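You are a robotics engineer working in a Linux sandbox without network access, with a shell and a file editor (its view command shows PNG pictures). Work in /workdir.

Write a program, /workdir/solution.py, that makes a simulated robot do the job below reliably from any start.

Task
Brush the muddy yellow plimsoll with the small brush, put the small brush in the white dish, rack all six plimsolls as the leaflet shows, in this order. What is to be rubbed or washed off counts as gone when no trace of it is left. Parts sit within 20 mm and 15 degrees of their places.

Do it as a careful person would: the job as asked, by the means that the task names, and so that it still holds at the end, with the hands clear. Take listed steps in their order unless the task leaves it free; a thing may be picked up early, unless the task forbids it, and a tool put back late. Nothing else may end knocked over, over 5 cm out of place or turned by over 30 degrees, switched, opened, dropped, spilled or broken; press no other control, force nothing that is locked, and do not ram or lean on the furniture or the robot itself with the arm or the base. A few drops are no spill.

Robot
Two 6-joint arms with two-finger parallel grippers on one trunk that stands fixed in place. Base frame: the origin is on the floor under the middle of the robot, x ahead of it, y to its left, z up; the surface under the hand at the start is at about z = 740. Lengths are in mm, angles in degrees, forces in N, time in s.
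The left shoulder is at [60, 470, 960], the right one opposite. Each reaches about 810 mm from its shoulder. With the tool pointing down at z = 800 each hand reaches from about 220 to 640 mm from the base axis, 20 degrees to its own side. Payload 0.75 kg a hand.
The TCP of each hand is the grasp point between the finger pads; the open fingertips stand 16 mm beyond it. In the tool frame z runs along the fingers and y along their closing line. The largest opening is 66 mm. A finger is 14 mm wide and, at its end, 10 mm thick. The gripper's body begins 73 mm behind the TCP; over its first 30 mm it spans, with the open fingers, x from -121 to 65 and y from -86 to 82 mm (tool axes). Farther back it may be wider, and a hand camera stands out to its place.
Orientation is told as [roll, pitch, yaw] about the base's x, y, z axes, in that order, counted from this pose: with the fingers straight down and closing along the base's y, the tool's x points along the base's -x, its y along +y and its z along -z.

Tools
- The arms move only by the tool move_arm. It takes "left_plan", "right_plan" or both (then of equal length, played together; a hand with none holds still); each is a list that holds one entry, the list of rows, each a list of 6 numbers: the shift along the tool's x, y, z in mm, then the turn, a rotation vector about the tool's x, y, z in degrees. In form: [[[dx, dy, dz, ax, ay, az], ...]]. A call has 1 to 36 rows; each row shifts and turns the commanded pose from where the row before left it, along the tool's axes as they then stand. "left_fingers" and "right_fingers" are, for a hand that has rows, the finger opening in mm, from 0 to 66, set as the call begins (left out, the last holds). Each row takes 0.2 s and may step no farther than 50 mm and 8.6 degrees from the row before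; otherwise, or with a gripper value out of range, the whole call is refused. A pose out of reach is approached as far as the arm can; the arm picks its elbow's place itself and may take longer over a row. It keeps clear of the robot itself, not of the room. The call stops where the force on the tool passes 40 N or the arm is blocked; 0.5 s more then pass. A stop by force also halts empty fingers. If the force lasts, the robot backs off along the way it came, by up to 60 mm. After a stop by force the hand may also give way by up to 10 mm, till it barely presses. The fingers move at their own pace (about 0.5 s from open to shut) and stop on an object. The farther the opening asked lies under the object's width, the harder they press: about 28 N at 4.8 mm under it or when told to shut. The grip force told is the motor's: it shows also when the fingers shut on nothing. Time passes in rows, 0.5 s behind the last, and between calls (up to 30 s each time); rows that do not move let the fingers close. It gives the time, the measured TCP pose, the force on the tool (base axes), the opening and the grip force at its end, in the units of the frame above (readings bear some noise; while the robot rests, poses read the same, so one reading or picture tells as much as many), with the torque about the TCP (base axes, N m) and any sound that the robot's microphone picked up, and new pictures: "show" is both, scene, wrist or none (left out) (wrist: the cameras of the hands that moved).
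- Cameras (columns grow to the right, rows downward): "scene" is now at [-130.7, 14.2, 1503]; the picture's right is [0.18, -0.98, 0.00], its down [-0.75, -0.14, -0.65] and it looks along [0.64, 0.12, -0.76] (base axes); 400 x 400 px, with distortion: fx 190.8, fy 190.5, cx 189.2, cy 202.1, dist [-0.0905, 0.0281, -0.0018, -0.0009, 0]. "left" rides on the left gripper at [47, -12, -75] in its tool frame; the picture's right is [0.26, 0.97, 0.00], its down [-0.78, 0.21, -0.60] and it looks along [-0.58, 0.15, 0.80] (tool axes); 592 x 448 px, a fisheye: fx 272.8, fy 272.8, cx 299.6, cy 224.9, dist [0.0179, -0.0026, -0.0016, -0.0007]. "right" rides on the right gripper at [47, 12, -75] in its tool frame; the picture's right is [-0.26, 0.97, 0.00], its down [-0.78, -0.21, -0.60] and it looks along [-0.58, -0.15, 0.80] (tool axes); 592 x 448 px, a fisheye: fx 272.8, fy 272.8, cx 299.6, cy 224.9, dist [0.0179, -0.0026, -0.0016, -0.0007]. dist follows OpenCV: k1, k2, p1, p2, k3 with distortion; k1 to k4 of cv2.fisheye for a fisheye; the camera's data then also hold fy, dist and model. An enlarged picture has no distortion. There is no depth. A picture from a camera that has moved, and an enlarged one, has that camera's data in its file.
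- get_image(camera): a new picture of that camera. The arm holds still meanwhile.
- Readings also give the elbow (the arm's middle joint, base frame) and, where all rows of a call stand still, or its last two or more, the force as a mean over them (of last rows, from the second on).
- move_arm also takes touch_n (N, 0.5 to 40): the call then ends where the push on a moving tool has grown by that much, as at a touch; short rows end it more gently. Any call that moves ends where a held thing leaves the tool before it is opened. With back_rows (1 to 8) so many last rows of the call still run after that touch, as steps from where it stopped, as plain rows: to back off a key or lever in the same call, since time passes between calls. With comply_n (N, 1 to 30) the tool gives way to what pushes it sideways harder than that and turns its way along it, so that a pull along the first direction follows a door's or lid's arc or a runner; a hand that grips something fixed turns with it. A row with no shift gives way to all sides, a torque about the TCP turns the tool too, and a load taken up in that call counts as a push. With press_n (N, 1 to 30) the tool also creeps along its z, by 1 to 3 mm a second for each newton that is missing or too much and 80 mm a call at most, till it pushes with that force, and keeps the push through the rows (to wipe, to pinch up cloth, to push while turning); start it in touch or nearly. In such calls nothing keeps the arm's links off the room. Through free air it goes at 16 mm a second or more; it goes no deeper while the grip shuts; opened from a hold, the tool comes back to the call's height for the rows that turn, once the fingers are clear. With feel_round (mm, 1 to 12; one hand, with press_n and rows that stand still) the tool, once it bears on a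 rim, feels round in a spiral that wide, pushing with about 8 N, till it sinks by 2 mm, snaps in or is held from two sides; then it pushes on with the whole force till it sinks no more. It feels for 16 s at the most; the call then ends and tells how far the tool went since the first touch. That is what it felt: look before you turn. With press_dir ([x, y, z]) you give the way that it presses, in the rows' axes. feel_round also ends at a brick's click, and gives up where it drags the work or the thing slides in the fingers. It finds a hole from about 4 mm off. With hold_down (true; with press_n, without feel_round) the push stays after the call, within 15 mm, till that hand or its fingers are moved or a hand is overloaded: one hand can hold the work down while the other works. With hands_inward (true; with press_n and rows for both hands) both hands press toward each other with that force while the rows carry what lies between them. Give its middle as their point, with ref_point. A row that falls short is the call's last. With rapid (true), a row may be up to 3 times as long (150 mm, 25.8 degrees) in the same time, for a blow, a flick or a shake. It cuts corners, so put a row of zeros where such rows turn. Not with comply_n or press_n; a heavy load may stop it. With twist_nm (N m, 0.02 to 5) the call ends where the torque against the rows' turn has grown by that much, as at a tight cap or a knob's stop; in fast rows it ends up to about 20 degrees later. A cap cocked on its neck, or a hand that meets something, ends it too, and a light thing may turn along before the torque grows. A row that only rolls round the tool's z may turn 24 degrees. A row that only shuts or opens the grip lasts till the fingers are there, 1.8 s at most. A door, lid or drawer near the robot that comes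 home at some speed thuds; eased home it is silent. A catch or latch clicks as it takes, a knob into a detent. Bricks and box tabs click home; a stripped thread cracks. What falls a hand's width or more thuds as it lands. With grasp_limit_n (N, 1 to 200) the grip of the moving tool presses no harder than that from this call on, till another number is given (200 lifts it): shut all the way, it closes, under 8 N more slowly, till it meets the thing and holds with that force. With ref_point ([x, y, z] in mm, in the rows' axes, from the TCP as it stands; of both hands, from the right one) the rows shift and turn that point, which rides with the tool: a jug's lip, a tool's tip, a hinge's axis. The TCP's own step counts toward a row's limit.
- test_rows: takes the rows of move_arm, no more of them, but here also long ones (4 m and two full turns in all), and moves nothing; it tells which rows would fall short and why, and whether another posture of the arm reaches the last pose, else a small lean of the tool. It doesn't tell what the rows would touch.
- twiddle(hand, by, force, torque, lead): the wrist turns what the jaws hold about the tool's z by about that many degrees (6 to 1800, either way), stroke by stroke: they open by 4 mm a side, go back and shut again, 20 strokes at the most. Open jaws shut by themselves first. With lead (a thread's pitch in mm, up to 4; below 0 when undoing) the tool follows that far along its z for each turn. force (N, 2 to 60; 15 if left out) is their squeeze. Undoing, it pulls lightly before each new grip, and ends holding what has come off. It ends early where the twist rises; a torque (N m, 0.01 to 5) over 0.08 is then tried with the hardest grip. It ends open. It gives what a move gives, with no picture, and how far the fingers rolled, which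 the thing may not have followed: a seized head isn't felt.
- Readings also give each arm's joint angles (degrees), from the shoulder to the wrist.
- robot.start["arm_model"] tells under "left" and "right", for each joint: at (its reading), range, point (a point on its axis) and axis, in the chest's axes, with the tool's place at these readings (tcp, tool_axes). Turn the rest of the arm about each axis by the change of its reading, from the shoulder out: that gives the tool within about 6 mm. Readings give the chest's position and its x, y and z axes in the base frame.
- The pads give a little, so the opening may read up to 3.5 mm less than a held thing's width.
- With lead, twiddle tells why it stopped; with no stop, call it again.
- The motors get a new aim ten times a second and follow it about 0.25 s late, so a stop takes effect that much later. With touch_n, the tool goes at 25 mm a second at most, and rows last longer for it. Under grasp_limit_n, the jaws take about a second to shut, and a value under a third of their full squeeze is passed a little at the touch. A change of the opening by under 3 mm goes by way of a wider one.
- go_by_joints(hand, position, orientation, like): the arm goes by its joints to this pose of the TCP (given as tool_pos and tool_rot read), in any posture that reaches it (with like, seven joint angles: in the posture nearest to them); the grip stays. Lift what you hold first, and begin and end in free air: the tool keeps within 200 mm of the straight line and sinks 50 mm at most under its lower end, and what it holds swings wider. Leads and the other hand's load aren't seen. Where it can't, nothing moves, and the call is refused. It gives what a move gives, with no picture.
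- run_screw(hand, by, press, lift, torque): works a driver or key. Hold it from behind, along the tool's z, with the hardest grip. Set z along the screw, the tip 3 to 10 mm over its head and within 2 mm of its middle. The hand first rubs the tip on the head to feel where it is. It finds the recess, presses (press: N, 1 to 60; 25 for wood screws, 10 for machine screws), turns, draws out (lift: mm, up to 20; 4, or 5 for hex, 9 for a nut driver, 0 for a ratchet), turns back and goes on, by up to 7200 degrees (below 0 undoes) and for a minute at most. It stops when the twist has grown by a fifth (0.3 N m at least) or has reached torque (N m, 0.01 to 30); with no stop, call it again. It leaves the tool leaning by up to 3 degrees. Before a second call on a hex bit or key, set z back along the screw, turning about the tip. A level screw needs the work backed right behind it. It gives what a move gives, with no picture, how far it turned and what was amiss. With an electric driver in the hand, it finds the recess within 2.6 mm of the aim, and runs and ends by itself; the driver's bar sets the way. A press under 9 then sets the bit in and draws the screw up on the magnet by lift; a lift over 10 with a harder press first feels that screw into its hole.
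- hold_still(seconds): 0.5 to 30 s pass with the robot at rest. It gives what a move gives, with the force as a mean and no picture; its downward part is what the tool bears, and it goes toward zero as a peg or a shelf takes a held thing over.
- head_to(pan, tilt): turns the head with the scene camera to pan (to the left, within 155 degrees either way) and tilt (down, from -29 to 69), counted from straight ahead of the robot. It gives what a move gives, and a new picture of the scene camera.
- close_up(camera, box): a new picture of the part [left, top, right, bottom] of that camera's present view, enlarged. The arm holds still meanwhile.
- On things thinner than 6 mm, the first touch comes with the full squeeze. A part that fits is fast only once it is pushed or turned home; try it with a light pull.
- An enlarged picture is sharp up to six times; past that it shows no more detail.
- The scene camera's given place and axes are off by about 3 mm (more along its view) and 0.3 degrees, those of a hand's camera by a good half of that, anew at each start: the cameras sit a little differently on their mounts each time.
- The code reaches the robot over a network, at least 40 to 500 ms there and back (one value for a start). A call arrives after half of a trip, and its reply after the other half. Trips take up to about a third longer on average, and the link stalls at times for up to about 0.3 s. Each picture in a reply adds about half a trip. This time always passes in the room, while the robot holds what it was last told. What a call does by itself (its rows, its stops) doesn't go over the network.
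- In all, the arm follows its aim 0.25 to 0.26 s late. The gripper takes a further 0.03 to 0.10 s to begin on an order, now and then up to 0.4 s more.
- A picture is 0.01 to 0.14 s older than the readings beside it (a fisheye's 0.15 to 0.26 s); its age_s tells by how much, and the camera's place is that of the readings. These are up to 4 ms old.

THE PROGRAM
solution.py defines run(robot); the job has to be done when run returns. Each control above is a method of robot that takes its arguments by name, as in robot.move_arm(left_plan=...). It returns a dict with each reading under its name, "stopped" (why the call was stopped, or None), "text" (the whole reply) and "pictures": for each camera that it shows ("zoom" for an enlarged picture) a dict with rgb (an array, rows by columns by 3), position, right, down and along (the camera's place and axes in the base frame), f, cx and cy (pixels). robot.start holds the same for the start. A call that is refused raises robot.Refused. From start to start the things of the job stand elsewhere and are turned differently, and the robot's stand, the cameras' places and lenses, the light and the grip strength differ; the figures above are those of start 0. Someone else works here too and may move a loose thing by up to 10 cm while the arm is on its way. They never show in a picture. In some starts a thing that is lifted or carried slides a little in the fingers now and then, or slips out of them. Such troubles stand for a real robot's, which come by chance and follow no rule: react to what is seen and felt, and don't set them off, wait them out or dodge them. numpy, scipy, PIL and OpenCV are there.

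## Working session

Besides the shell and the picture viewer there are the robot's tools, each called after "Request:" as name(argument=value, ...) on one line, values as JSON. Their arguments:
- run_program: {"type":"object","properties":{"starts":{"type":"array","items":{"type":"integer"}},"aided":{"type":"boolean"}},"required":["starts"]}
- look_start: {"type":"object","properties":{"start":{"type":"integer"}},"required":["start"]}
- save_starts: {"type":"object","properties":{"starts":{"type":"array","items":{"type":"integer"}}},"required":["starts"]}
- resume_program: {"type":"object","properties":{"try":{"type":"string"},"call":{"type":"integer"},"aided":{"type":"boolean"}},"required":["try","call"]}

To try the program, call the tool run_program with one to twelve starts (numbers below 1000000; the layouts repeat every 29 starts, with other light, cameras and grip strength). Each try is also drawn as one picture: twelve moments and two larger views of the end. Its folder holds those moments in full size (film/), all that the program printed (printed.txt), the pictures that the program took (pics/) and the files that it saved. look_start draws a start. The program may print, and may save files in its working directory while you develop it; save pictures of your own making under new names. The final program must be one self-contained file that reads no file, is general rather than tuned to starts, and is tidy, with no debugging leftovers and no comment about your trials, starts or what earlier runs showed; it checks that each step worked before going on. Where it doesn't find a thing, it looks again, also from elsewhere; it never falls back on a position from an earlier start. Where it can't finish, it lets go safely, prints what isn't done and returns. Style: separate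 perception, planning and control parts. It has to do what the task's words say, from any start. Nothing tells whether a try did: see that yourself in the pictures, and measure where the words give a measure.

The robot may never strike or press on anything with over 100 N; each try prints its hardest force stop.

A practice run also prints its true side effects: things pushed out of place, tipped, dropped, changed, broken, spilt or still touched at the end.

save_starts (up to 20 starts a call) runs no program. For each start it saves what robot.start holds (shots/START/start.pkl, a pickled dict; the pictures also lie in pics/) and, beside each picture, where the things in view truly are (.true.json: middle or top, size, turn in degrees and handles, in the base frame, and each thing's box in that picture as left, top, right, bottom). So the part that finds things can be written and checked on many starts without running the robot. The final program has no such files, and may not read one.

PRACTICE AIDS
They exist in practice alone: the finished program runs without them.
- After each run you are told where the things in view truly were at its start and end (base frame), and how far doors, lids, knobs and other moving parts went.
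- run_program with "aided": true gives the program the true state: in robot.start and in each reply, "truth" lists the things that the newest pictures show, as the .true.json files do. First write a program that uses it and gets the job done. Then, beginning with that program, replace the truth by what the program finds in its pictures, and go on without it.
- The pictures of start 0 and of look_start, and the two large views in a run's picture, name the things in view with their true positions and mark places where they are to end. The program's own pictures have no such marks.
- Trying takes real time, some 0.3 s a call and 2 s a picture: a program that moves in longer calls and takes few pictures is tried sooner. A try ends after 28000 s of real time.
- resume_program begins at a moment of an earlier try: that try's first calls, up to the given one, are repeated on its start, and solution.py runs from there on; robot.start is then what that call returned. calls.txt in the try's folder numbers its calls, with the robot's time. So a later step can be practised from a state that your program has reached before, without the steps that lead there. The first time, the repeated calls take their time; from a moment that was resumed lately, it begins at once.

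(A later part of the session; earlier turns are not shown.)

```bash
cd /workdir; grep -vE "^  (#|obs|   miss)" runs/018_start0/printed.txt | cut -c1-260; grep -n "out of reach" runs/018_start0/printed.txt | cut -c1-260
```

```text
  search 1 scene rack (528,194,0 y-0 t0) [0.9s]
  search 2 scene leaflet (693,142,0 y-7 t0) [1.3s]
  search 3 scene dish (433,-263,-0 y37 t0) [0.8s]
  search 4 scene lrp none [1.6s]
  search 5 scene lrp (355,-127,-0 y8 t0) [1.3s]
  search 6 scene rrp (355,391,-0 y-173 t0) [1.7s]
  search 7 scene lyp (353,144,0 y-169 t0) [2.2s]
  search 8 scene ryp (360,246,0 y171 t0) [2.1s]
  search 9 scene lbp none [1.5s]
  search 10 scene lbp (329,19,-0 y171 t0) [1.8s]
  search 11 scene rbp (390,543,-0 y3 t0) [1.6s]
  search 12 scene brush (517,-105,-0 y12 t0) [1.0s]
STOCK rack(527,194,0 y-0 t0) leaflet(693,140,0 y-5 t0) dish(433,-263,0 y38 t1) lrp(355,-127,0 y9 t0) rrp(355,393,-0 y-173 t0) lyp(353,145,0 y-169 t0) ryp(361,247,0 y171 t0) lbp(329,20,-0 y171 t0) rbp(390,545,-0 y3 t0) brush(517,-105,-0 y12 t0)
   plan 6.936325186994081 17.75051903707785 1.0194855079681306 [  2.7 -35.8   0.4]
PUSH right open 57 [ 501.1 -114.8  770.4] -> [ 501.  -156.8  770.4] axis [ 0.   0.3 -1. ] from (517,-105,0 y12 t0) expect (520,-141,0 y24 t0) [3s]
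  search 13 right brush (526,-134,0 y34 t0) [1.4s]
PUSHED to (526,-134,0 y34 t0)
LEG brush from (526,-134,0 y34 t0) right cost 1.2 final True to (302,136,28 y101 t15) grasp x 0 axis [ 0.3  0.  -0.9] [1s]
MUD 0.80 cap 0.0026 canvas 0.0558
LEG brush from (356,117,130 y101 t19) right cost 4.1 final False to (325,-50,0 y-0 t0) grasp x 3 axis [ 0.3  0.  -0.9] [8s]
PLACED brush [-0.1  0.6 -0.8  0.1 -0.3 -0.8]
LEG brush from (325,-49,-1 y-1 t0) left cost 0.8 final True to (306,152,28 y92 t15) grasp x 0 axis [ 0.2  0.  -1. ] [7s]
MUD 0.70 cap 0.0030 canvas 0.0487
LEG brush from (359,126,122 y94 t17) left cost 4.4 final False to (325,-50,0 y-0 t0) grasp x -3 axis [ 0.1  0.  -1. ] [5s]
PLACED brush [-1.5  1.1 -2.4  0.2  0.3 -0. ]
LEG brush from (324,-49,-2 y-0 t0) right cost 0.7 final True to (433,-264,5 y37 t1) grasp x -15 axis [ 0.  0. -1.] [1s]
PLACED brush [ 1.4 -0.8 -4.2 -0.7 -0.2 -0.6]
LEG lrp from (354,-127,0 y8 t0) right cost 3.8 final False to (350,-75,0 y-23 t0) grasp x -25 axis [ 0.  0. -1.] [4s]
PLACED lrp [-1.6  1.2  0.6 -0.3 -0.6  0.3]
LEG lrp from (349,-73,0 y-22 t1) left cost 0.4 final True to (528,395,63 y-0 t0) grasp x -38 axis [ 0.2  0.  -1. ] [0s]
PLACED lrp [-0.1  0.1 -0.8 -0.2  0.1 -1. ]
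LEG rrp from (354,394,0 y-173 t0) left cost 1.4 final True to (528,322,63 y-0 t0) grasp x -25 axis [ 0.  0. -1.] [0s]
PLACED rrp [-0.8 -0.4 -1.3  0.1 -0.3 -0.2]
LEG lyp from (369,156,0 y175 t0) left cost 0.2 final True to (528,230,63 y-0 t0) grasp x -38 axis [-0.  0. -1.] [0s]
PLACED lyp [-0.3  1.3 -0.   0.1  0.2 -1.1]
LEG ryp from (360,248,0 y171 t0) left cost 0.9 final True to (528,157,63 y-0 t0) grasp x -25 axis [-0.2  0.  -1. ] [0s]
PLACED ryp [-0.8  0.2 -0.   0.1 -0.1  0. ]
LEG lbp from (328,20,-0 y171 t0) left cost 0.8 final True to (528,66,63 y-0 t0) grasp x -38 axis [ 0.2  0.  -1. ] [0s]
INHAND True
PLACED lbp [-2.6 -0.5 -0.8 -0.5  0.4  2.9]
LEG rbp from (389,545,-0 y3 t0) left cost 5.1 final False to (350,-0,0 y-23 t0) grasp x -25 axis [-0.  0. -1.] [4s]
trouble: the left arm stopped: stopped in row 10 (left hand): the held thing left the tool; the commanded pose is now the measured one
the right blue plimsoll has slipped out of the left hand
  search 14 scene rbp none [1.7s]
  search 15 scene rbp (387,544,-0 y3 t0) [1.6s]
STOCK rack(529,194,-0 y-0 t0) leaflet(690,141,0 y-6 t1) dish(433,-263,1 y37 t1) lrp(530,394,62 y-1 t0) rrp(529,321,62 y-0 t1) lyp(529,231,63 y-1 t1) ryp(527,158,64 y-1 t0) lbp(525,66,62 y3 t0) brush(433,-264,3 y36 t3) rbp(387,544,-0 y3 t0)
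LEG rbp from (387,544,-0 y3 t0) left cost 5.1 final False to (350,0,0 y-23 t0) grasp x -25 axis [-0.  0. -1.] [6s]
PLACED rbp [ 5.5  2.5  0.2  0.1 -0.5  2.2]
LEG rbp from (356,0,0 y-20 t0) right cost 1.8 final True to (528,-8,63 y-0 t0) grasp x -38 axis [ 0.5  0.  -0.9] [0s]
trouble: the right arm stopped: out of reach
STOCK rack(529,194,-0 y-0 t0) leaflet(689,141,0 y-6 t1) dish(433,-263,0 y37 t1) lrp(530,394,62 y-1 t0) rrp(529,321,62 y-0 t1) lyp(529,231,63 y-1 t1) ryp(527,158,63 y-1 t0) lbp(526,66,62 y3 t0) brush(433,-264,3 y36 t4) rbp(357,1,-0 y-20 t0)
LEG rbp from (357,1,-0 y-20 t0) right cost 1.8 final True to (528,-8,63 y-0 t0) grasp x -38 axis [ 0.5  0.  -0.9] [0s]
trouble: the right arm stopped: out of reach
STOCK rack(529,194,-0 y-0 t0) leaflet(689,141,0 y-6 t1) dish(433,-264,1 y37 t1) lrp(530,394,62 y-1 t0) rrp(529,321,62 y-0 t2) lyp(529,231,63 y-1 t1) ryp(527,158,63 y-1 t1) lbp(526,66,62 y3 t0) brush(432,-264,3 y36 t4) rbp(357,0,-0 y-20 t0)
LEG rbp from (357,0,-0 y-20 t0) right cost 1.8 final True to (528,-8,63 y-0 t0) grasp x -38 axis [ 0.5  0.  -0.9] [0s]
trouble: the right arm stopped: out of reach
STOCK rack(529,194,-0 y-0 t0) leaflet(688,141,0 y-6 t1) dish(433,-264,1 y37 t1) lrp(530,394,62 y-1 t0) rrp(529,321,62 y-0 t2) lyp(529,231,63 y-1 t1) ryp(528,158,63 y-1 t1) lbp(526,66,62 y3 t0) brush(432,-264,3 y36 t5) rbp(357,0,-0 y-20 t0)
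LEG rbp from (357,0,-0 y-20 t0) right cost 1.8 final True to (528,-8,63 y-0 t0) grasp x -38 axis [ 0.5  0.  -0.9] [0s]
trouble: the right arm stopped: out of reach
STOCK rack(528,194,-0 y-0 t0) leaflet(688,141,0 y-6 t1) dish(433,-264,1 y37 t1) lrp(530,394,62 y-1 t0) rrp(529,321,62 y-0 t2) lyp(529,231,63 y-1 t1) ryp(528,158,63 y-1 t1) lbp(526,66,61 y3 t0) brush(432,-264,3 y36 t5) rbp(357,0,-0 y-20 t0)
LEG rbp from (357,0,-0 y-20 t0) right cost 1.8 final True to (528,-8,63 y-0 t0) grasp x -38 axis [ 0.5  0.  -0.9] [0s]
trouble: the right arm stopped: out of reach
STOCK rack(528,194,-0 y-0 t0) leaflet(687,141,0 y-6 t1) dish(433,-264,1 y37 t1) lrp(530,394,62 y-1 t0) rrp(529,321,62 y-0 t2) lyp(529,231,63 y-1 t1) ryp(528,158,63 y-1 t1) lbp(526,66,61 y3 t0) brush(432,-264,3 y36 t5) rbp(358,0,-0 y-20 t1)
LEG rbp from (358,0,-0 y-20 t1) right cost 1.8 final True to (528,-8,63 y-0 t0) grasp x -38 axis [ 0.5  0.  -0.9] [0s]
trouble: the right arm stopped: out of reach
STOCK rack(528,194,-0 y-0 t0) leaflet(687,141,0 y-6 t1) dish(433,-264,1 y38 t1) lrp(530,394,62 y-1 t0) rrp(529,321,62 y-0 t2) lyp(529,231,63 y-1 t1) ryp(528,158,62 y-1 t1) lbp(526,66,61 y3 t0) brush(432,-264,3 y36 t5) rbp(358,0,-1 y-20 t1)
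LEG rbp from (358,0,-1 y-20 t1) right cost 1.8 final True to (528,-8,63 y-0 t0) grasp x -38 axis [ 0.5  0.  -0.9] [0s]
trouble: the right arm stopped: out of reach
Not done: rack the right blue plimsoll; see that all is in its place
CPU 236.058443725
639:  #317 t952 right rows 7 pos [321.8, 15.8, 805.9] F [0.5, 2.5, 2.7] w 54.6 g 0.0  right hand out of reach, approached as far as the arm can: row 4 (row 4: the arm would meet the robot's body; short by 5.0 mm and 0.0 degrees)
640:trouble: the right arm stopped: out of reach
665:  #330 t986 right rows 7 pos [323.5, 20.2, 802.1] F [0.5, 0.9, 1.8] w 54.8 g 0.1  right hand out of reach, approached as far as the arm can: row 1 (row 1: the arm would meet the robot's body; short by 6.0 mm and 0.0 degrees)
666:trouble: the right arm stopped: out of reach
691:  #343 t1021 right rows 7 pos [324.6, 17.9, 801.4] F [-2.1, -8.1, 2.1] w 55.0 g 0.0  right hand out of reach, approached as far as the arm can: row 1 (row 1: the arm would meet the robot's body; short by 6.0 mm and 1.0 degrees)
692:trouble: the right arm stopped: out of reach
717:  #356 t1056 right rows 9 pos [322.0, 22.0, 802.6] F [-0.7, -6.6, 1.9] w 55.0 g 0.0  right hand out of reach, approached as far as the arm can: row 3 (row 3: the arm would meet the robot's body; short by 11.0 mm and 0.0 degrees)
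718:trouble: the right arm stopped: out of reach
743:  #369 t1090 right rows 7 pos [324.3, 19.4, 802.5] F [-0.8, -3.5, 1.8] w 55.0 g 0.0  right hand out of reach, approached as far as the arm can: row 1 (row 1: the arm would meet the robot's body; short by 6.0 mm and 1.0 degrees)
744:trouble: the right arm stopped: out of reach
769:  #382 t1125 right rows 7 pos [324.4, 18.0, 803.1] F [-0.1, -0.3, 2.8] w 54.9 g 0.0  right hand out of reach, approached as far as the arm can: row 1 (row 1: the arm would meet the robot's body; short by 6.0 mm and 0.0 degrees)
770:trouble: the right arm stopped: out of reach
791:  #393 t1156 right rows 6 pos [317.9, 26.0, 806.2] F [1.6, 5.3, 4.4] w 54.7 g 0.1  right hand out of reach, approached as far as the arm can: row 3 (row 3: the arm would meet the robot's body; short by 3.0 mm and 1.0 degrees)
792:trouble: the right arm stopped: out of reach
```

View /workdir/runs/018_start0/film.png

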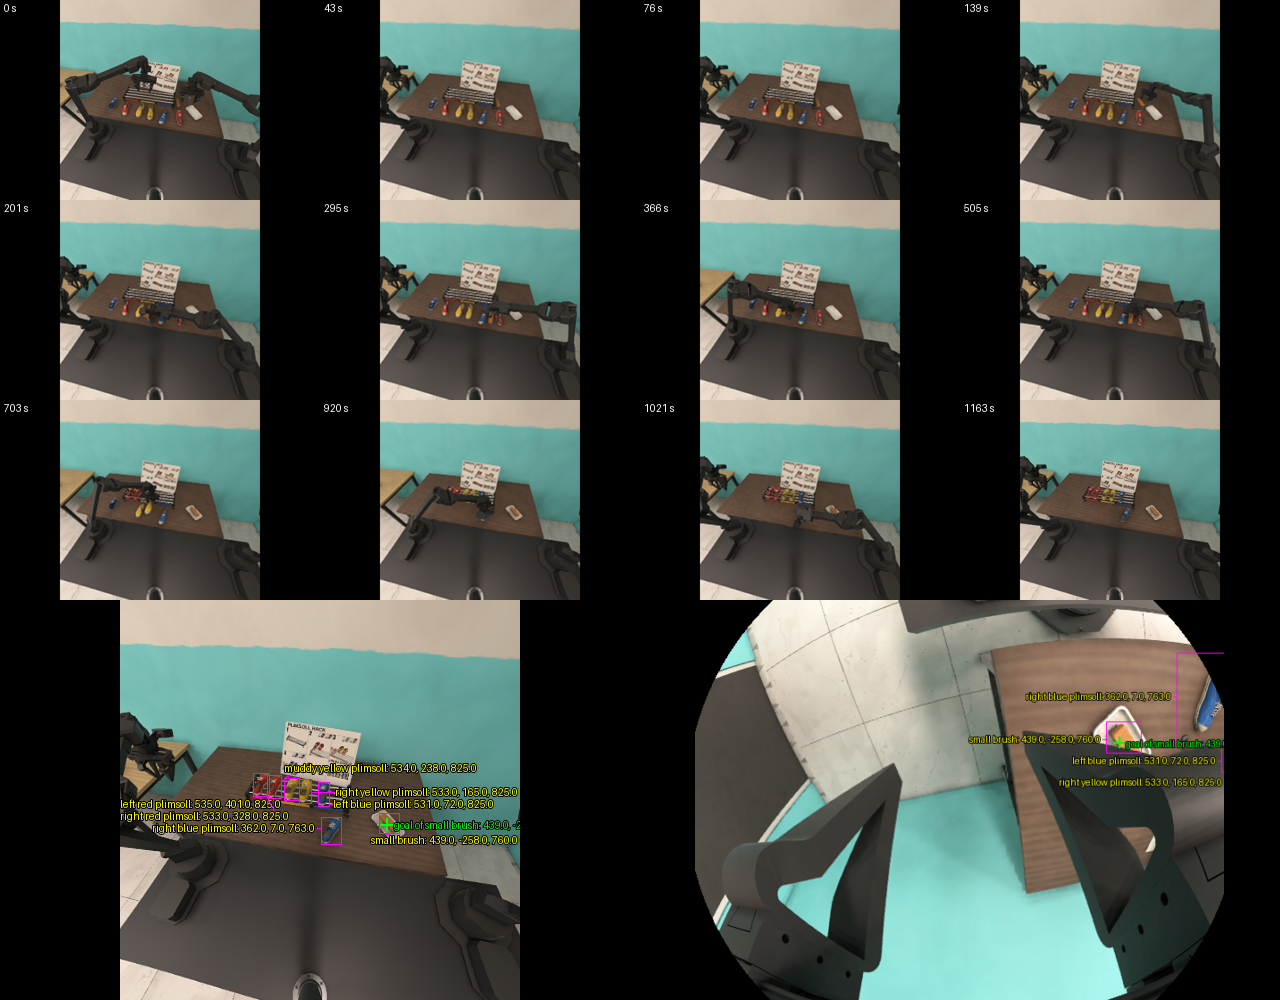

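View /workdir/runs/018_start0/toe.png

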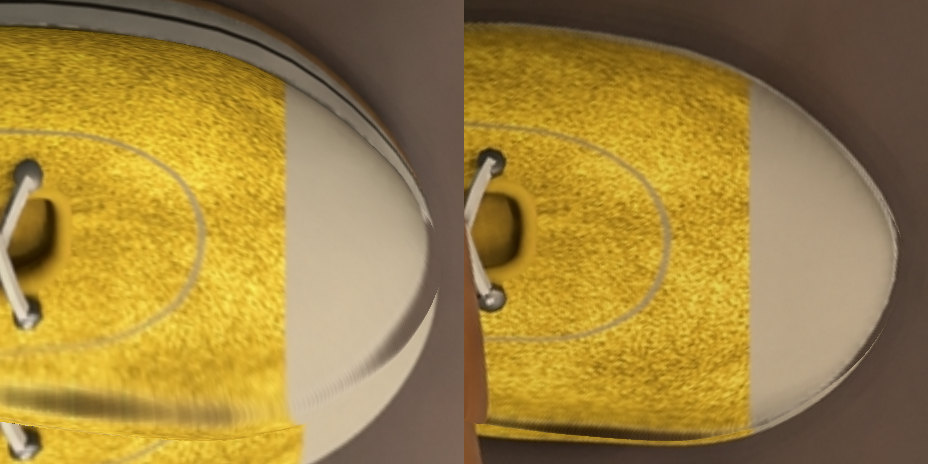

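```bash
cd /workdir; ls; wc -l src/*.py dev/*.py; cat dev/build.sh; cat src/p1_geometry.py
```

```text
__pycache__
bak
dev
pics
runs
shots
solution.py
src
start0
   221 src/p1_geometry.py
   197 src/p2_shapes.py
   442 src/p3_perception.py
   300 src/p4a_planning.py
   209 src/p4b_pushing.py
   366 src/p5_control.py
   145 src/p6_job.py
    43 dev/armfit.py
   123 dev/ba.py
    45 dev/ba_run.py
    43 dev/base.py
   107 dev/debug.py
     1 dev/e0.py
    28 dev/e1.py
    25 dev/e2.py
    40 dev/e3.py
    27 dev/e4.py
    27 dev/e5.py
    44 dev/harness.py
    23 dev/kin.py
    14 dev/lay.py
  1880 dev/lib.py
    10 dev/sheet.py
    39 dev/slab.py
    21 dev/t1.py
    28 dev/t10.py
     6 dev/t11.py
    29 dev/t12.py
    16 dev/t13.py
    29 dev/t2.py
    31 dev/t3.py
    36 dev/t4.py
    26 dev/t5.py
    13 dev/t6.py
    23 dev/t7.py
    16 dev/t8.py
    23 dev/t9.py
    24 dev/util.py
  4720 total
#!/bin/bash
cd /workdir; cat src/p*.py > dev/lib.py
if [ -n "$1" ]; then cat dev/lib.py dev/debug.py "$1" > solution.py; else cp dev/lib.py solution.py; fi
python3 -m py_compile solution.py
"""Brush the muddy plimsoll, put the brush in the dish, rack the six plimsolls.

The file has five parts:
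  geometry    frames, the arm's kinematics and the shapes of the things
  perception  fits those shapes to pictures, and calibrates the arms by doing so
  planning    chooses grasps, stopping places, paths and brush strokes
  control     moves the arms and checks each step
  the job     the steps of the task, in their order
Lengths are in mm, angles in degrees; a pose is a 4 x 4 matrix.
"""
import itertools
from dataclasses import dataclass
from functools import partial, reduce

import cv2
import numpy as np
from numpy.lib.stride_tricks import sliding_window_view
from scipy import ndimage
from scipy.interpolate import PchipInterpolator, griddata
from scipy.spatial import ConvexHull
from scipy.spatial.transform import Rotation


class Trouble(Exception):
    """A step did not work; the message says what was seen or felt."""


# =============================================================================
# Geometry: frames
# =============================================================================

X, Y, Z = 0, 1, 2
TABLE_Z = 740.0
HANDS = ("left", "right")


def other(hand):
    return HANDS[1 - HANDS.index(hand)]


def unit(v):
    return v / (np.linalg.norm(v, axis=-1, keepdims=True) + 1e-12)


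def shift(x=0.0, y=0.0, z=0.0):
    pose = np.eye(4)
    pose[:3, 3] = x, y, z
    return pose


def turn(axis, degrees):
    c, s = np.cos(np.radians(degrees)), np.sin(np.radians(degrees))
    i, j = (axis + 1) % 3, (axis + 2) % 3
    pose = np.eye(4)
    pose[i, i], pose[i, j], pose[j, i], pose[j, j] = c, -s, s, c
    return pose


def flat(x, y, z, yaw):
    return shift(x, y, z) @ turn(Z, yaw)


def inverse(pose):
    out = np.eye(4)
    out[:3, :3] = pose[:3, :3].T
    out[:3, 3] = -pose[:3, :3].T @ pose[:3, 3]
    return out


def carry(pose, points):
    """The points of a frame, told in its parent frame."""
    return np.asarray(points, float) @ pose[:3, :3].T + pose[:3, 3]


def nudge(pose, step):
    """The pose shifted by step[:3] and turned about its origin by step[3:], in the parent's axes."""
    out = pose.copy()
    out[:3, :3] = cv2.Rodrigues(np.radians(step[3:]))[0] @ pose[:3, :3]
    out[:3, 3] += step[:3]
    return out


def step_between(a, b):
    """The shift and rotation vector that lead from pose a to pose b, in a's axes."""
    between = inverse(a) @ b
    return np.r_[between[:3, 3], Rotation.from_matrix(between[:3, :3]).as_rotvec(degrees=True)]


def gap(a, b):
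    """How far apart two poses are, in mm and in degrees."""
    step = step_between(a, b)
    return np.linalg.norm(step[:3]), np.linalg.norm(step[3:])


def blend(a, b, part):
    return a @ nudge(np.eye(4), step_between(a, b) * part)


def yaw_of(pose):
    return np.degrees(np.arctan2(pose[Y, X], pose[X, X]))


def tilt_of(pose):
    return np.degrees(np.arccos(np.clip(pose[Z, Z], -1, 1)))


def grid(xs, ys, zs):
    return np.array(list(itertools.product(xs, ys, zs)), float)


class Solid:
    """The convex hull of some points."""

    def __init__(self, points):
        hull = ConvexHull(points)
        self.corners = hull.points[hull.vertices]
        self.faces = np.unique(hull.equations.round(3), axis=0)
        self.triangles = hull.points[hull.simplices]
        self.middle = (self.corners.min(0) + self.corners.max(0)) / 2
        self.radius = np.linalg.norm(self.corners - self.middle, axis=1).max()

    def distance(self, points):
        """A lower bound of each point's distance; negative inside."""
        return (points @ self.faces[:, :3].T + self.faces[:, 3]).max(-1)

    def hides(self, eye, points):
        """Whether the solid lies between the eye and each point."""
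        height = self.faces[:, :3] @ eye + self.faces[:, 3]
        slope = (points - eye) @ self.faces[:, :3].T
        part = -height / np.where(slope == 0, 1e-9, slope)
        enter = np.where(slope < 0, part, 0).max(1)
        leave = np.where(slope >= 0, part, 0.99).min(1)
        return enter < np.minimum(leave, 0.99)

    def skin(self, spacing):
        """Points on the surface, about so far apart."""
        points = []
        for a, b, c in self.triangles:
            n = int(max(np.linalg.norm(e) for e in (a - b, b - c, c - a)) / spacing) + 1
            points += [a + (b - a) * i / n + (c - a) * j / n
                       for i in range(n + 1) for j in range(n + 1 - i)]
        points = np.array(points)
        first = np.unique((points / spacing).round(), axis=0, return_index=True)[1]
        return np.vstack([self.corners, points[first]])


def box(xs, ys, zs):
    return Solid(grid(xs, ys, zs))


def compass(count):
    """Unit vectors evenly round the circle."""
    angle = np.linspace(0, 2 * np.pi, count, endpoint=False)
    return np.c_[np.cos(angle), np.sin(angle)]


def prism(outline, zs):
    return Solid([(x, y, z) for x, y in outline for z in zs])


# =============================================================================
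# Geometry: the arms
# =============================================================================

SHOULDER = {"left": shift(60, 470, 960), "right": shift(60, -470, 960)}
MIRROR = {"left": -1.0, "right": 1.0}
UPPER_ARM, FOREARM, WRIST_TO_TCP, ELBOW_OFFSET = 305.8, 300.0, 199.8, 11.23
POINTING_DOWN = turn(Y, 180)
FULLY_OPEN = 66.0


def arm_frames(hand, joints):
    """The poses of the upper arm, the forearm and the tool at these six joint angles."""
    m = MIRROR[hand]
    upper = SHOULDER[hand] @ turn(Z, m * joints[0]) @ turn(Y, joints[1] + ELBOW_OFFSET)
    fore = upper @ shift(z=UPPER_ARM) @ turn(Y, joints[2] - ELBOW_OFFSET)
    wrist = fore @ shift(z=FOREARM) @ turn(Z, m * joints[3]) @ turn(Y, joints[4])
    return upper, fore, wrist @ turn(Z, m * joints[5]) @ shift(z=WRIST_TO_TCP)


def tool_at(hand, joints):
    return arm_frames(hand, joints)[2]


def joints_for(hand, tool):
    """The elbow-up joint angles that give this tool pose, or None beyond reach."""
    wrist = tool[:3, 3] - tool[:3, Z] * WRIST_TO_TCP - SHOULDER[hand][:3, 3]
    far = np.linalg.norm(wrist)
    bend = (far ** 2 - UPPER_ARM ** 2 - FOREARM ** 2) / (2 * UPPER_ARM * FOREARM)
    if abs(bend) > 1:
        return None
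    rise = np.arccos((UPPER_ARM ** 2 + far ** 2 - FOREARM ** 2) / (2 * UPPER_ARM * far))
    swing, upper, bend = np.degrees([np.arctan2(wrist[Y], wrist[X]),
                                     np.arccos(wrist[Z] / far) - rise, np.arccos(bend)])
    rest = (turn(Z, swing) @ turn(Y, upper + bend)).T[:3, :3] @ tool[:3, :3]
    roll, pitch, spin = np.degrees([np.arctan2(rest[Y, Z], rest[X, Z]),
                                    np.arccos(np.clip(rest[Z, Z], -1, 1)),
                                    np.arctan2(rest[Z, Y], -rest[Z, X])])
    m = MIRROR[hand]
    return np.array([m * swing, upper - ELBOW_OFFSET, bend + ELBOW_OFFSET, m * roll, pitch, m * spin])


FINGER_CORNERS = np.array([(x, y, z) for x, z, thick in (
    (10, 16, 6), (-4, 16, 6), (28, -42, 25), (30, -70, 27), (-26, -52, 23), (-24, -70, 27))
    for y in (0, thick)], float)
FINGERS = {side: Solid(FINGER_CORNERS * (1, side, 1)) for side in (1, -1)}
HAND_BODY = (box((-40, 32), (-86, 86), (-125, -70)), box((-121, -30), (-26, 26), (-125, -66)),
             box((30, 66), (-26, 26), (-110, -68)), box((-35, 35), (-35, 35), (-235, -125)))
ARM_LINK = box((-40, 40), (-40, 40), (-30, 330))
FINGER_SKIN = {side: solid.skin(7) for side, solid in FINGERS.items()}
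BODY_SKIN = np.vstack([solid.skin(22) for solid in HAND_BODY])


def finger_solids(tool, opening):
    return [(tool @ shift(y=side * opening / 2), solid) for side, solid in FINGERS.items()]


def finger_points(opening):
    return np.vstack([skin + (0, side * opening / 2, 0) for side, skin in FINGER_SKIN.items()])
```

```bash
cd /workdir; cat src/p2_shapes.py
```

```text
# =============================================================================
# Geometry: the things
#
# Each shape has its origin on the surface that it stands on, and gives
#   solids   convex parts, for clearance and for what hides what
#   marks    (tint, weight, points): the tints expected on it and around it
#   edges()  (tint, points, outward, along): where a tint ends, seen from an eye
# What is carried also gives its skin, its width between the fingers, and
#   holds    (cost, point): where the TCP may take it
# =============================================================================

def skyline(points, normals, eye, axes=(0, 1)):
    """The places where a gridded surface turns away from the eye."""
    facing = (normals * unit(eye - points)).sum(-1)
    both, found = np.concatenate([points, normals], -1), []
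    for axis in axes:
        f, b = np.moveaxis(facing, axis, 0), np.moveaxis(both, axis, 0)
        turns = f[:-1] * f[1:] < 0
        part = (f[:-1][turns] / (f[:-1][turns] - f[1:][turns]))[:, None]
        found.append(b[:-1][turns] * (1 - part) + b[1:][turns] * part)
    found = np.vstack(found)
    return found[:, :3], found[:, 3:], np.cross(found[:, 3:], eye - found[:, :3])


def oval(half_x, half_y, z, count=20):
    ring = compass(count)
    return np.c_[np.sign(ring) * np.abs(ring) ** 0.6 * (half_x, half_y), np.full(count, z)]


class Plimsoll:
    """Toe towards +x; side is 1 for a left shoe and -1 for a right one."""

    # x, inner y, outer y, top of the sole, top of the upper, lean, and two fullness exponents
    SECTIONS = np.array([
        [-73.6, -1.7, 4.2, 15.4, 42.7, -0.5, 0.51, 0.81],
        [-71.6, -9.3, 11.0, 15.4, 45.4, -0.3, 0.47, 0.83],
        [-66.0, -15.4, 16.7, 15.0, 45.1, 0.0, 0.41, 0.84],
        [-56.0, -19.0, 20.2, 14.0, 42.9, -0.1, 0.41, 0.81],
        [-42.0, -18.6, 20.8, 13.2, 41.2, -0.7, 0.45, 0.74],
        [-26.0, -16.4, 21.1, 12.8, 45.8, -2.0, 0.56, 0.74],
        [-12.0, -15.4, 21.8, 12.8, 43.3, -1.5, 0.61, 0.69],
        [2.0, -18.3, 24.0, 13.0, 34.6, -0.4, 0.67, 0.55],
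        [18.0, -23.2, 25.8, 12.6, 33.7, -0.6, 0.72, 0.60],
        [34.0, -25.4, 24.8, 12.2, 32.3, -0.2, 0.77, 0.69],
        [46.0, -26.1, 22.9, 12.3, 30.1, -0.2, 0.80, 0.74],
        [55.6, -24.7, 18.7, 12.4, 26.4, 0.1, 0.82, 0.75],
        [64.0, -20.5, 13.0, 12.6, 23.5, 0.0, 0.85, 0.75],
        [71.0, -14.0, 6.0, 13.0, 19.5, 0.0, 0.85, 0.75],
        [75.0, -6.0, -2.0, 13.0, 14.5, 0.0, 0.85, 0.75]])
    CANVAS_END, TOE_MIDDLE = 11, np.array([52.0, 0, 28])
    yaws = np.arange(-180, 180, 10)
    width = 39.0

    def __init__(self, colour, side):
        self.colour, self.side = colour, side
        self.canvas, self.normals, lengthwise, across = self.surface(0, self.CANVAS_END, 34, 25)
        self.hems = [(np.s_[:, 0], -across, lengthwise), (np.s_[:, -1], across, lengthwise),
                     (np.s_[-1, :], lengthwise, across)]
        whole = self.surface(0, len(self.SECTIONS) - 1, len(self.SECTIONS), 7)[0]
        self.solids = [Solid(np.vstack([part.reshape(-1, 3), part[:, [0, -1]].reshape(-1, 3) * (1, 1, 0)]))
                       for part in (whole[[0, 2, 3, 5, 6]], whole[[6, 8, 10, 12, 14]])]
        self.skin = np.vstack([solid.skin(14) for solid in self.solids])
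        self.toe = self.surface(8, 14, 30, 41)[0].reshape(-1, 3)
        self.holds = [(cost, (x, side * y, 24)) for cost, x, y in ((0, -25, 2.3), (0.2, -38, 1.4), (0.6, -50, 0.8))]
        self.anchor = colour, np.array([25.0, 0, 30])
        self.marks = [(colour, 1.0, self.canvas[2::3, 4:21:4].reshape(-1, 3)),
                      ("white", 0.3, grid((61, 67), np.array([-12, -4, 4]) * side, [22])),
                      (colour, -0.8, oval(90, 42, 25))]

    def surface(self, first, last, rows, columns):
        """Points, normals and both tangents of the upper between two of its sections."""
        loft = PchipInterpolator(np.arange(len(self.SECTIONS)), self.SECTIONS)
        x, inner, outer, sole, top, lean, a, b = loft(np.linspace(first, last, rows)).T[..., None]
        even = np.linspace(0, np.pi, columns)
        angle = even / 2 + np.pi * (1 - np.cos(even)) / 4
        c, rise = np.cos(angle), np.abs(np.sin(angle)) ** b
        y = (inner + outer) / 2 + (outer - inner) / 2 * np.sign(c) * np.abs(c) ** a + lean * rise
        points = np.stack([x + 0 * y, self.side * y, sole + (top - sole) * rise], -1)
        lengthwise, across = np.gradient(points, axis=(0, 1))
        return points, unit(np.cross(across, lengthwise)) * self.side, lengthwise, across

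    def edges(self, eye):
        parts = [skyline(self.canvas, self.normals, eye)]
        facing = (self.normals * unit(eye - self.canvas)).sum(-1)
        for hem, outward, along in self.hems:
            parts.append([a[hem][facing[hem] > 0.1] for a in (self.canvas, outward, along)])
        return [(self.colour, *(np.vstack(a) for a in zip(*parts)))]


class Slab:
    """A block of one tint with rounded corners and edges: the brush's back, the dish's rim."""

    yaws = np.arange(-90, 90, 10)

    def __init__(self, tint, half_x, half_y, corner, low, high, fillet):
        self.tint, self.size = tint, np.array([half_x, half_y, high])
        centres = np.array([(1, 1), (-1, 1), (-1, -1), (1, -1), (1, 1)]) * (half_x - corner, half_y - corner)
        ring = []
        for k, (a, b) in enumerate(zip(centres, centres[1:])):
            ring += [(*a, 90 * k + angle) for angle in (0, 30, 60, 90)]
            parts = np.linspace(0, 1, int(np.linalg.norm(b - a) / 4))[1:-1]
            ring += [(*(a + (b - a) * part), 90 * k + 90) for part in parts]
        x, y, bearing = np.array(ring).T[..., None]
        bearing, rise = np.radians(bearing), np.radians([-90, -60, -30, -1, 1, 30, 60, 90])
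        self.normals = np.stack(np.broadcast_arrays(
            np.cos(bearing) * np.cos(rise), np.sin(bearing) * np.cos(rise), np.sin(rise)), -1)
        self.points = fillet * self.normals + np.stack(np.broadcast_arrays(
            x + (corner - fillet) * np.cos(bearing), y + (corner - fillet) * np.sin(bearing),
            np.where(rise > 0, high - fillet, low + fillet)), -1)
        self.solids = [box((-half_x, half_x), (-half_y, half_y), (0, high))]
        self.skin = self.solids[0].skin(12)
        self.width = 2 * half_y
        self.holds = [((x / 24) ** 2, (x, 0, 24)) for x in (0, -15, 15, -30, 30, -40, 40)]
        self.anchor = tint, np.array([0, 0, high])
        self.marks = [(tint, 1.0, grid(np.linspace(-0.85, 0.85, 11) * half_x,
                                       np.linspace(-0.7, 0.7, 4) * half_y, [high])),
                      (tint, -0.9, oval(half_x + 16, half_y + 14, high, 28))]

    def edges(self, eye):
        return [(self.tint, *skyline(self.points, self.normals, eye, axes=(1,)))]


class Rack:
    """Four bars along y; the front rail, at -x, bears a red, a yellow and a blue strip."""

    BARS_X, BAR_Z, BAR_RADIUS = (-54.4, -16.2, 22.0, 57.4), 58.3, 5.0
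    STRIP_X, STRIP_Z, STRIP_HALF = -78.0, (34.7, 56.9), 73.3
    STRIP_Y = {"red": 165.0, "yellow": 0.0, "blue": -165.0}
    HALF_DEPTH, HALF_WIDTH, PAIR_HALF = 74.0, 255.3, 36.5
    TOP = BAR_Z + BAR_RADIUS
    yaws = np.arange(-30, 31, 2)

    def __init__(self):
        self.solids = [Solid([(x + a, y, self.BAR_Z + b) for a, b in compass(8) * 5.2 for y in (-250, 250)])
                       for x in self.BARS_X]
        self.solids.append(box((self.STRIP_X, -72), (-250, 250), (33, 59)))
        for y in (-self.HALF_WIDTH, self.HALF_WIDTH):
            self.solids.append(box((-70, 70), (y - 7.5, y + 7.5), (43, 64)))
            self.solids += [prism(compass(8) * radius + (x, y), (0, height))
                            for x in (-self.HALF_DEPTH, self.HALF_DEPTH) for radius, height in ((10.5, 69), (13.5, 7))]
        self.anchor = "yellow", np.array([self.STRIP_X, 0, 46])
        self.marks = [(colour, 1.0, grid([self.STRIP_X], y + np.linspace(-66, 66, 12), [46]))
                      for colour, y in self.STRIP_Y.items()]
        self.marks.append(("steel", 1.0, grid(self.BARS_X, np.linspace(-220, 220, 7), [self.BAR_Z])))

    def edges(self, eye):
        bars = grid(self.BARS_X, np.linspace(-230, 230, 21), [self.BAR_Z])
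        out = unit(np.cross(eye - bars, (0, 1, 0)))
        out = np.vstack([out, -out])
        found = [("steel", np.vstack([bars, bars]) + out * self.BAR_RADIUS, out, 0 * out + (0, 1, 0))]
        for colour, y in self.STRIP_Y.items():
            if unit(eye - (self.STRIP_X, y, 46))[X] < -0.15:
                long = grid([self.STRIP_X], y + np.linspace(-66, 66, 10), self.STRIP_Z)
                short = grid([self.STRIP_X], (y - self.STRIP_HALF, y + self.STRIP_HALF), np.linspace(39, 53, 6))
                outward = np.vstack([(long - (0, 0, 46)) * (0, 0, 1), (short - (0, y, 0)) * (0, 1, 0)])
                found.append((colour, np.vstack([long, short]), outward, np.cross(outward, (1, 0, 0))))
        return found

    def place_of(self, shoe):
        """Where the leaflet shows a shoe: over its colour's strip, heel to the front, left shoe at left."""
        return shift(0, self.STRIP_Y[shoe.colour] + shoe.side * self.PAIR_HALF, self.TOP)


class Leaflet:
    """A card that leans back towards +x from its lower edge."""

    HALF_WIDTH, UP = 210.0, np.array([134.0, 0, 265])
    yaws = np.arange(-24, 25, 4)

    def __init__(self):
        self.solids = [Solid([(x, y, z) for x, z in ((0, 0), (134, 265), (193, 0)) for y in (-210, 210)])]
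        self.anchor = "white", self.at([0.96], [-60])[0]
        self.marks = [("white", 1.0, np.vstack([self.at([0.96], np.linspace(-190, 0, 8)),
                                                self.at(np.linspace(0.5, 0.9, 5), (-202, 202))])),
                      ("white", -1.0, np.vstack([self.at([1.05], np.linspace(-190, 190, 8)),
                                                 self.at(np.linspace(0.5, 0.9, 5), (-224, 224))]))]

    def at(self, heights, ys):
        return np.array([self.UP * h + (0, y, 0) for h in heights for y in ys])

    def edges(self, eye):
        top = self.at([1], np.linspace(-200, 200, 20))
        sides = self.at(np.linspace(0.05, 0.95, 14), (-self.HALF_WIDTH, self.HALF_WIDTH))
        outward = np.vstack([0 * top + self.UP, sides * (0, 1, 0)])
        return [("white", np.vstack([top, sides]), outward, np.cross(outward, np.cross(self.UP, (0, 1, 0))))]


BRUSH = Slab("wood", 52.5, 18.3, 8.4, 16.6, 31.5, 3.5)
DISH = Slab("white", 77.0, 45.5, 17.5, 10.0, 16.8, 1.6)
RACK = Rack()
LEAFLET = Leaflet()
DISH_FLOOR = 4.0
# In the order of the leaflet's steps.
PLIMSOLLS = {f"{word} {colour} plimsoll": Plimsoll(colour, side)
             for colour in ("red", "yellow", "blue") for word, side in (("left", 1), ("right", -1))}
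```

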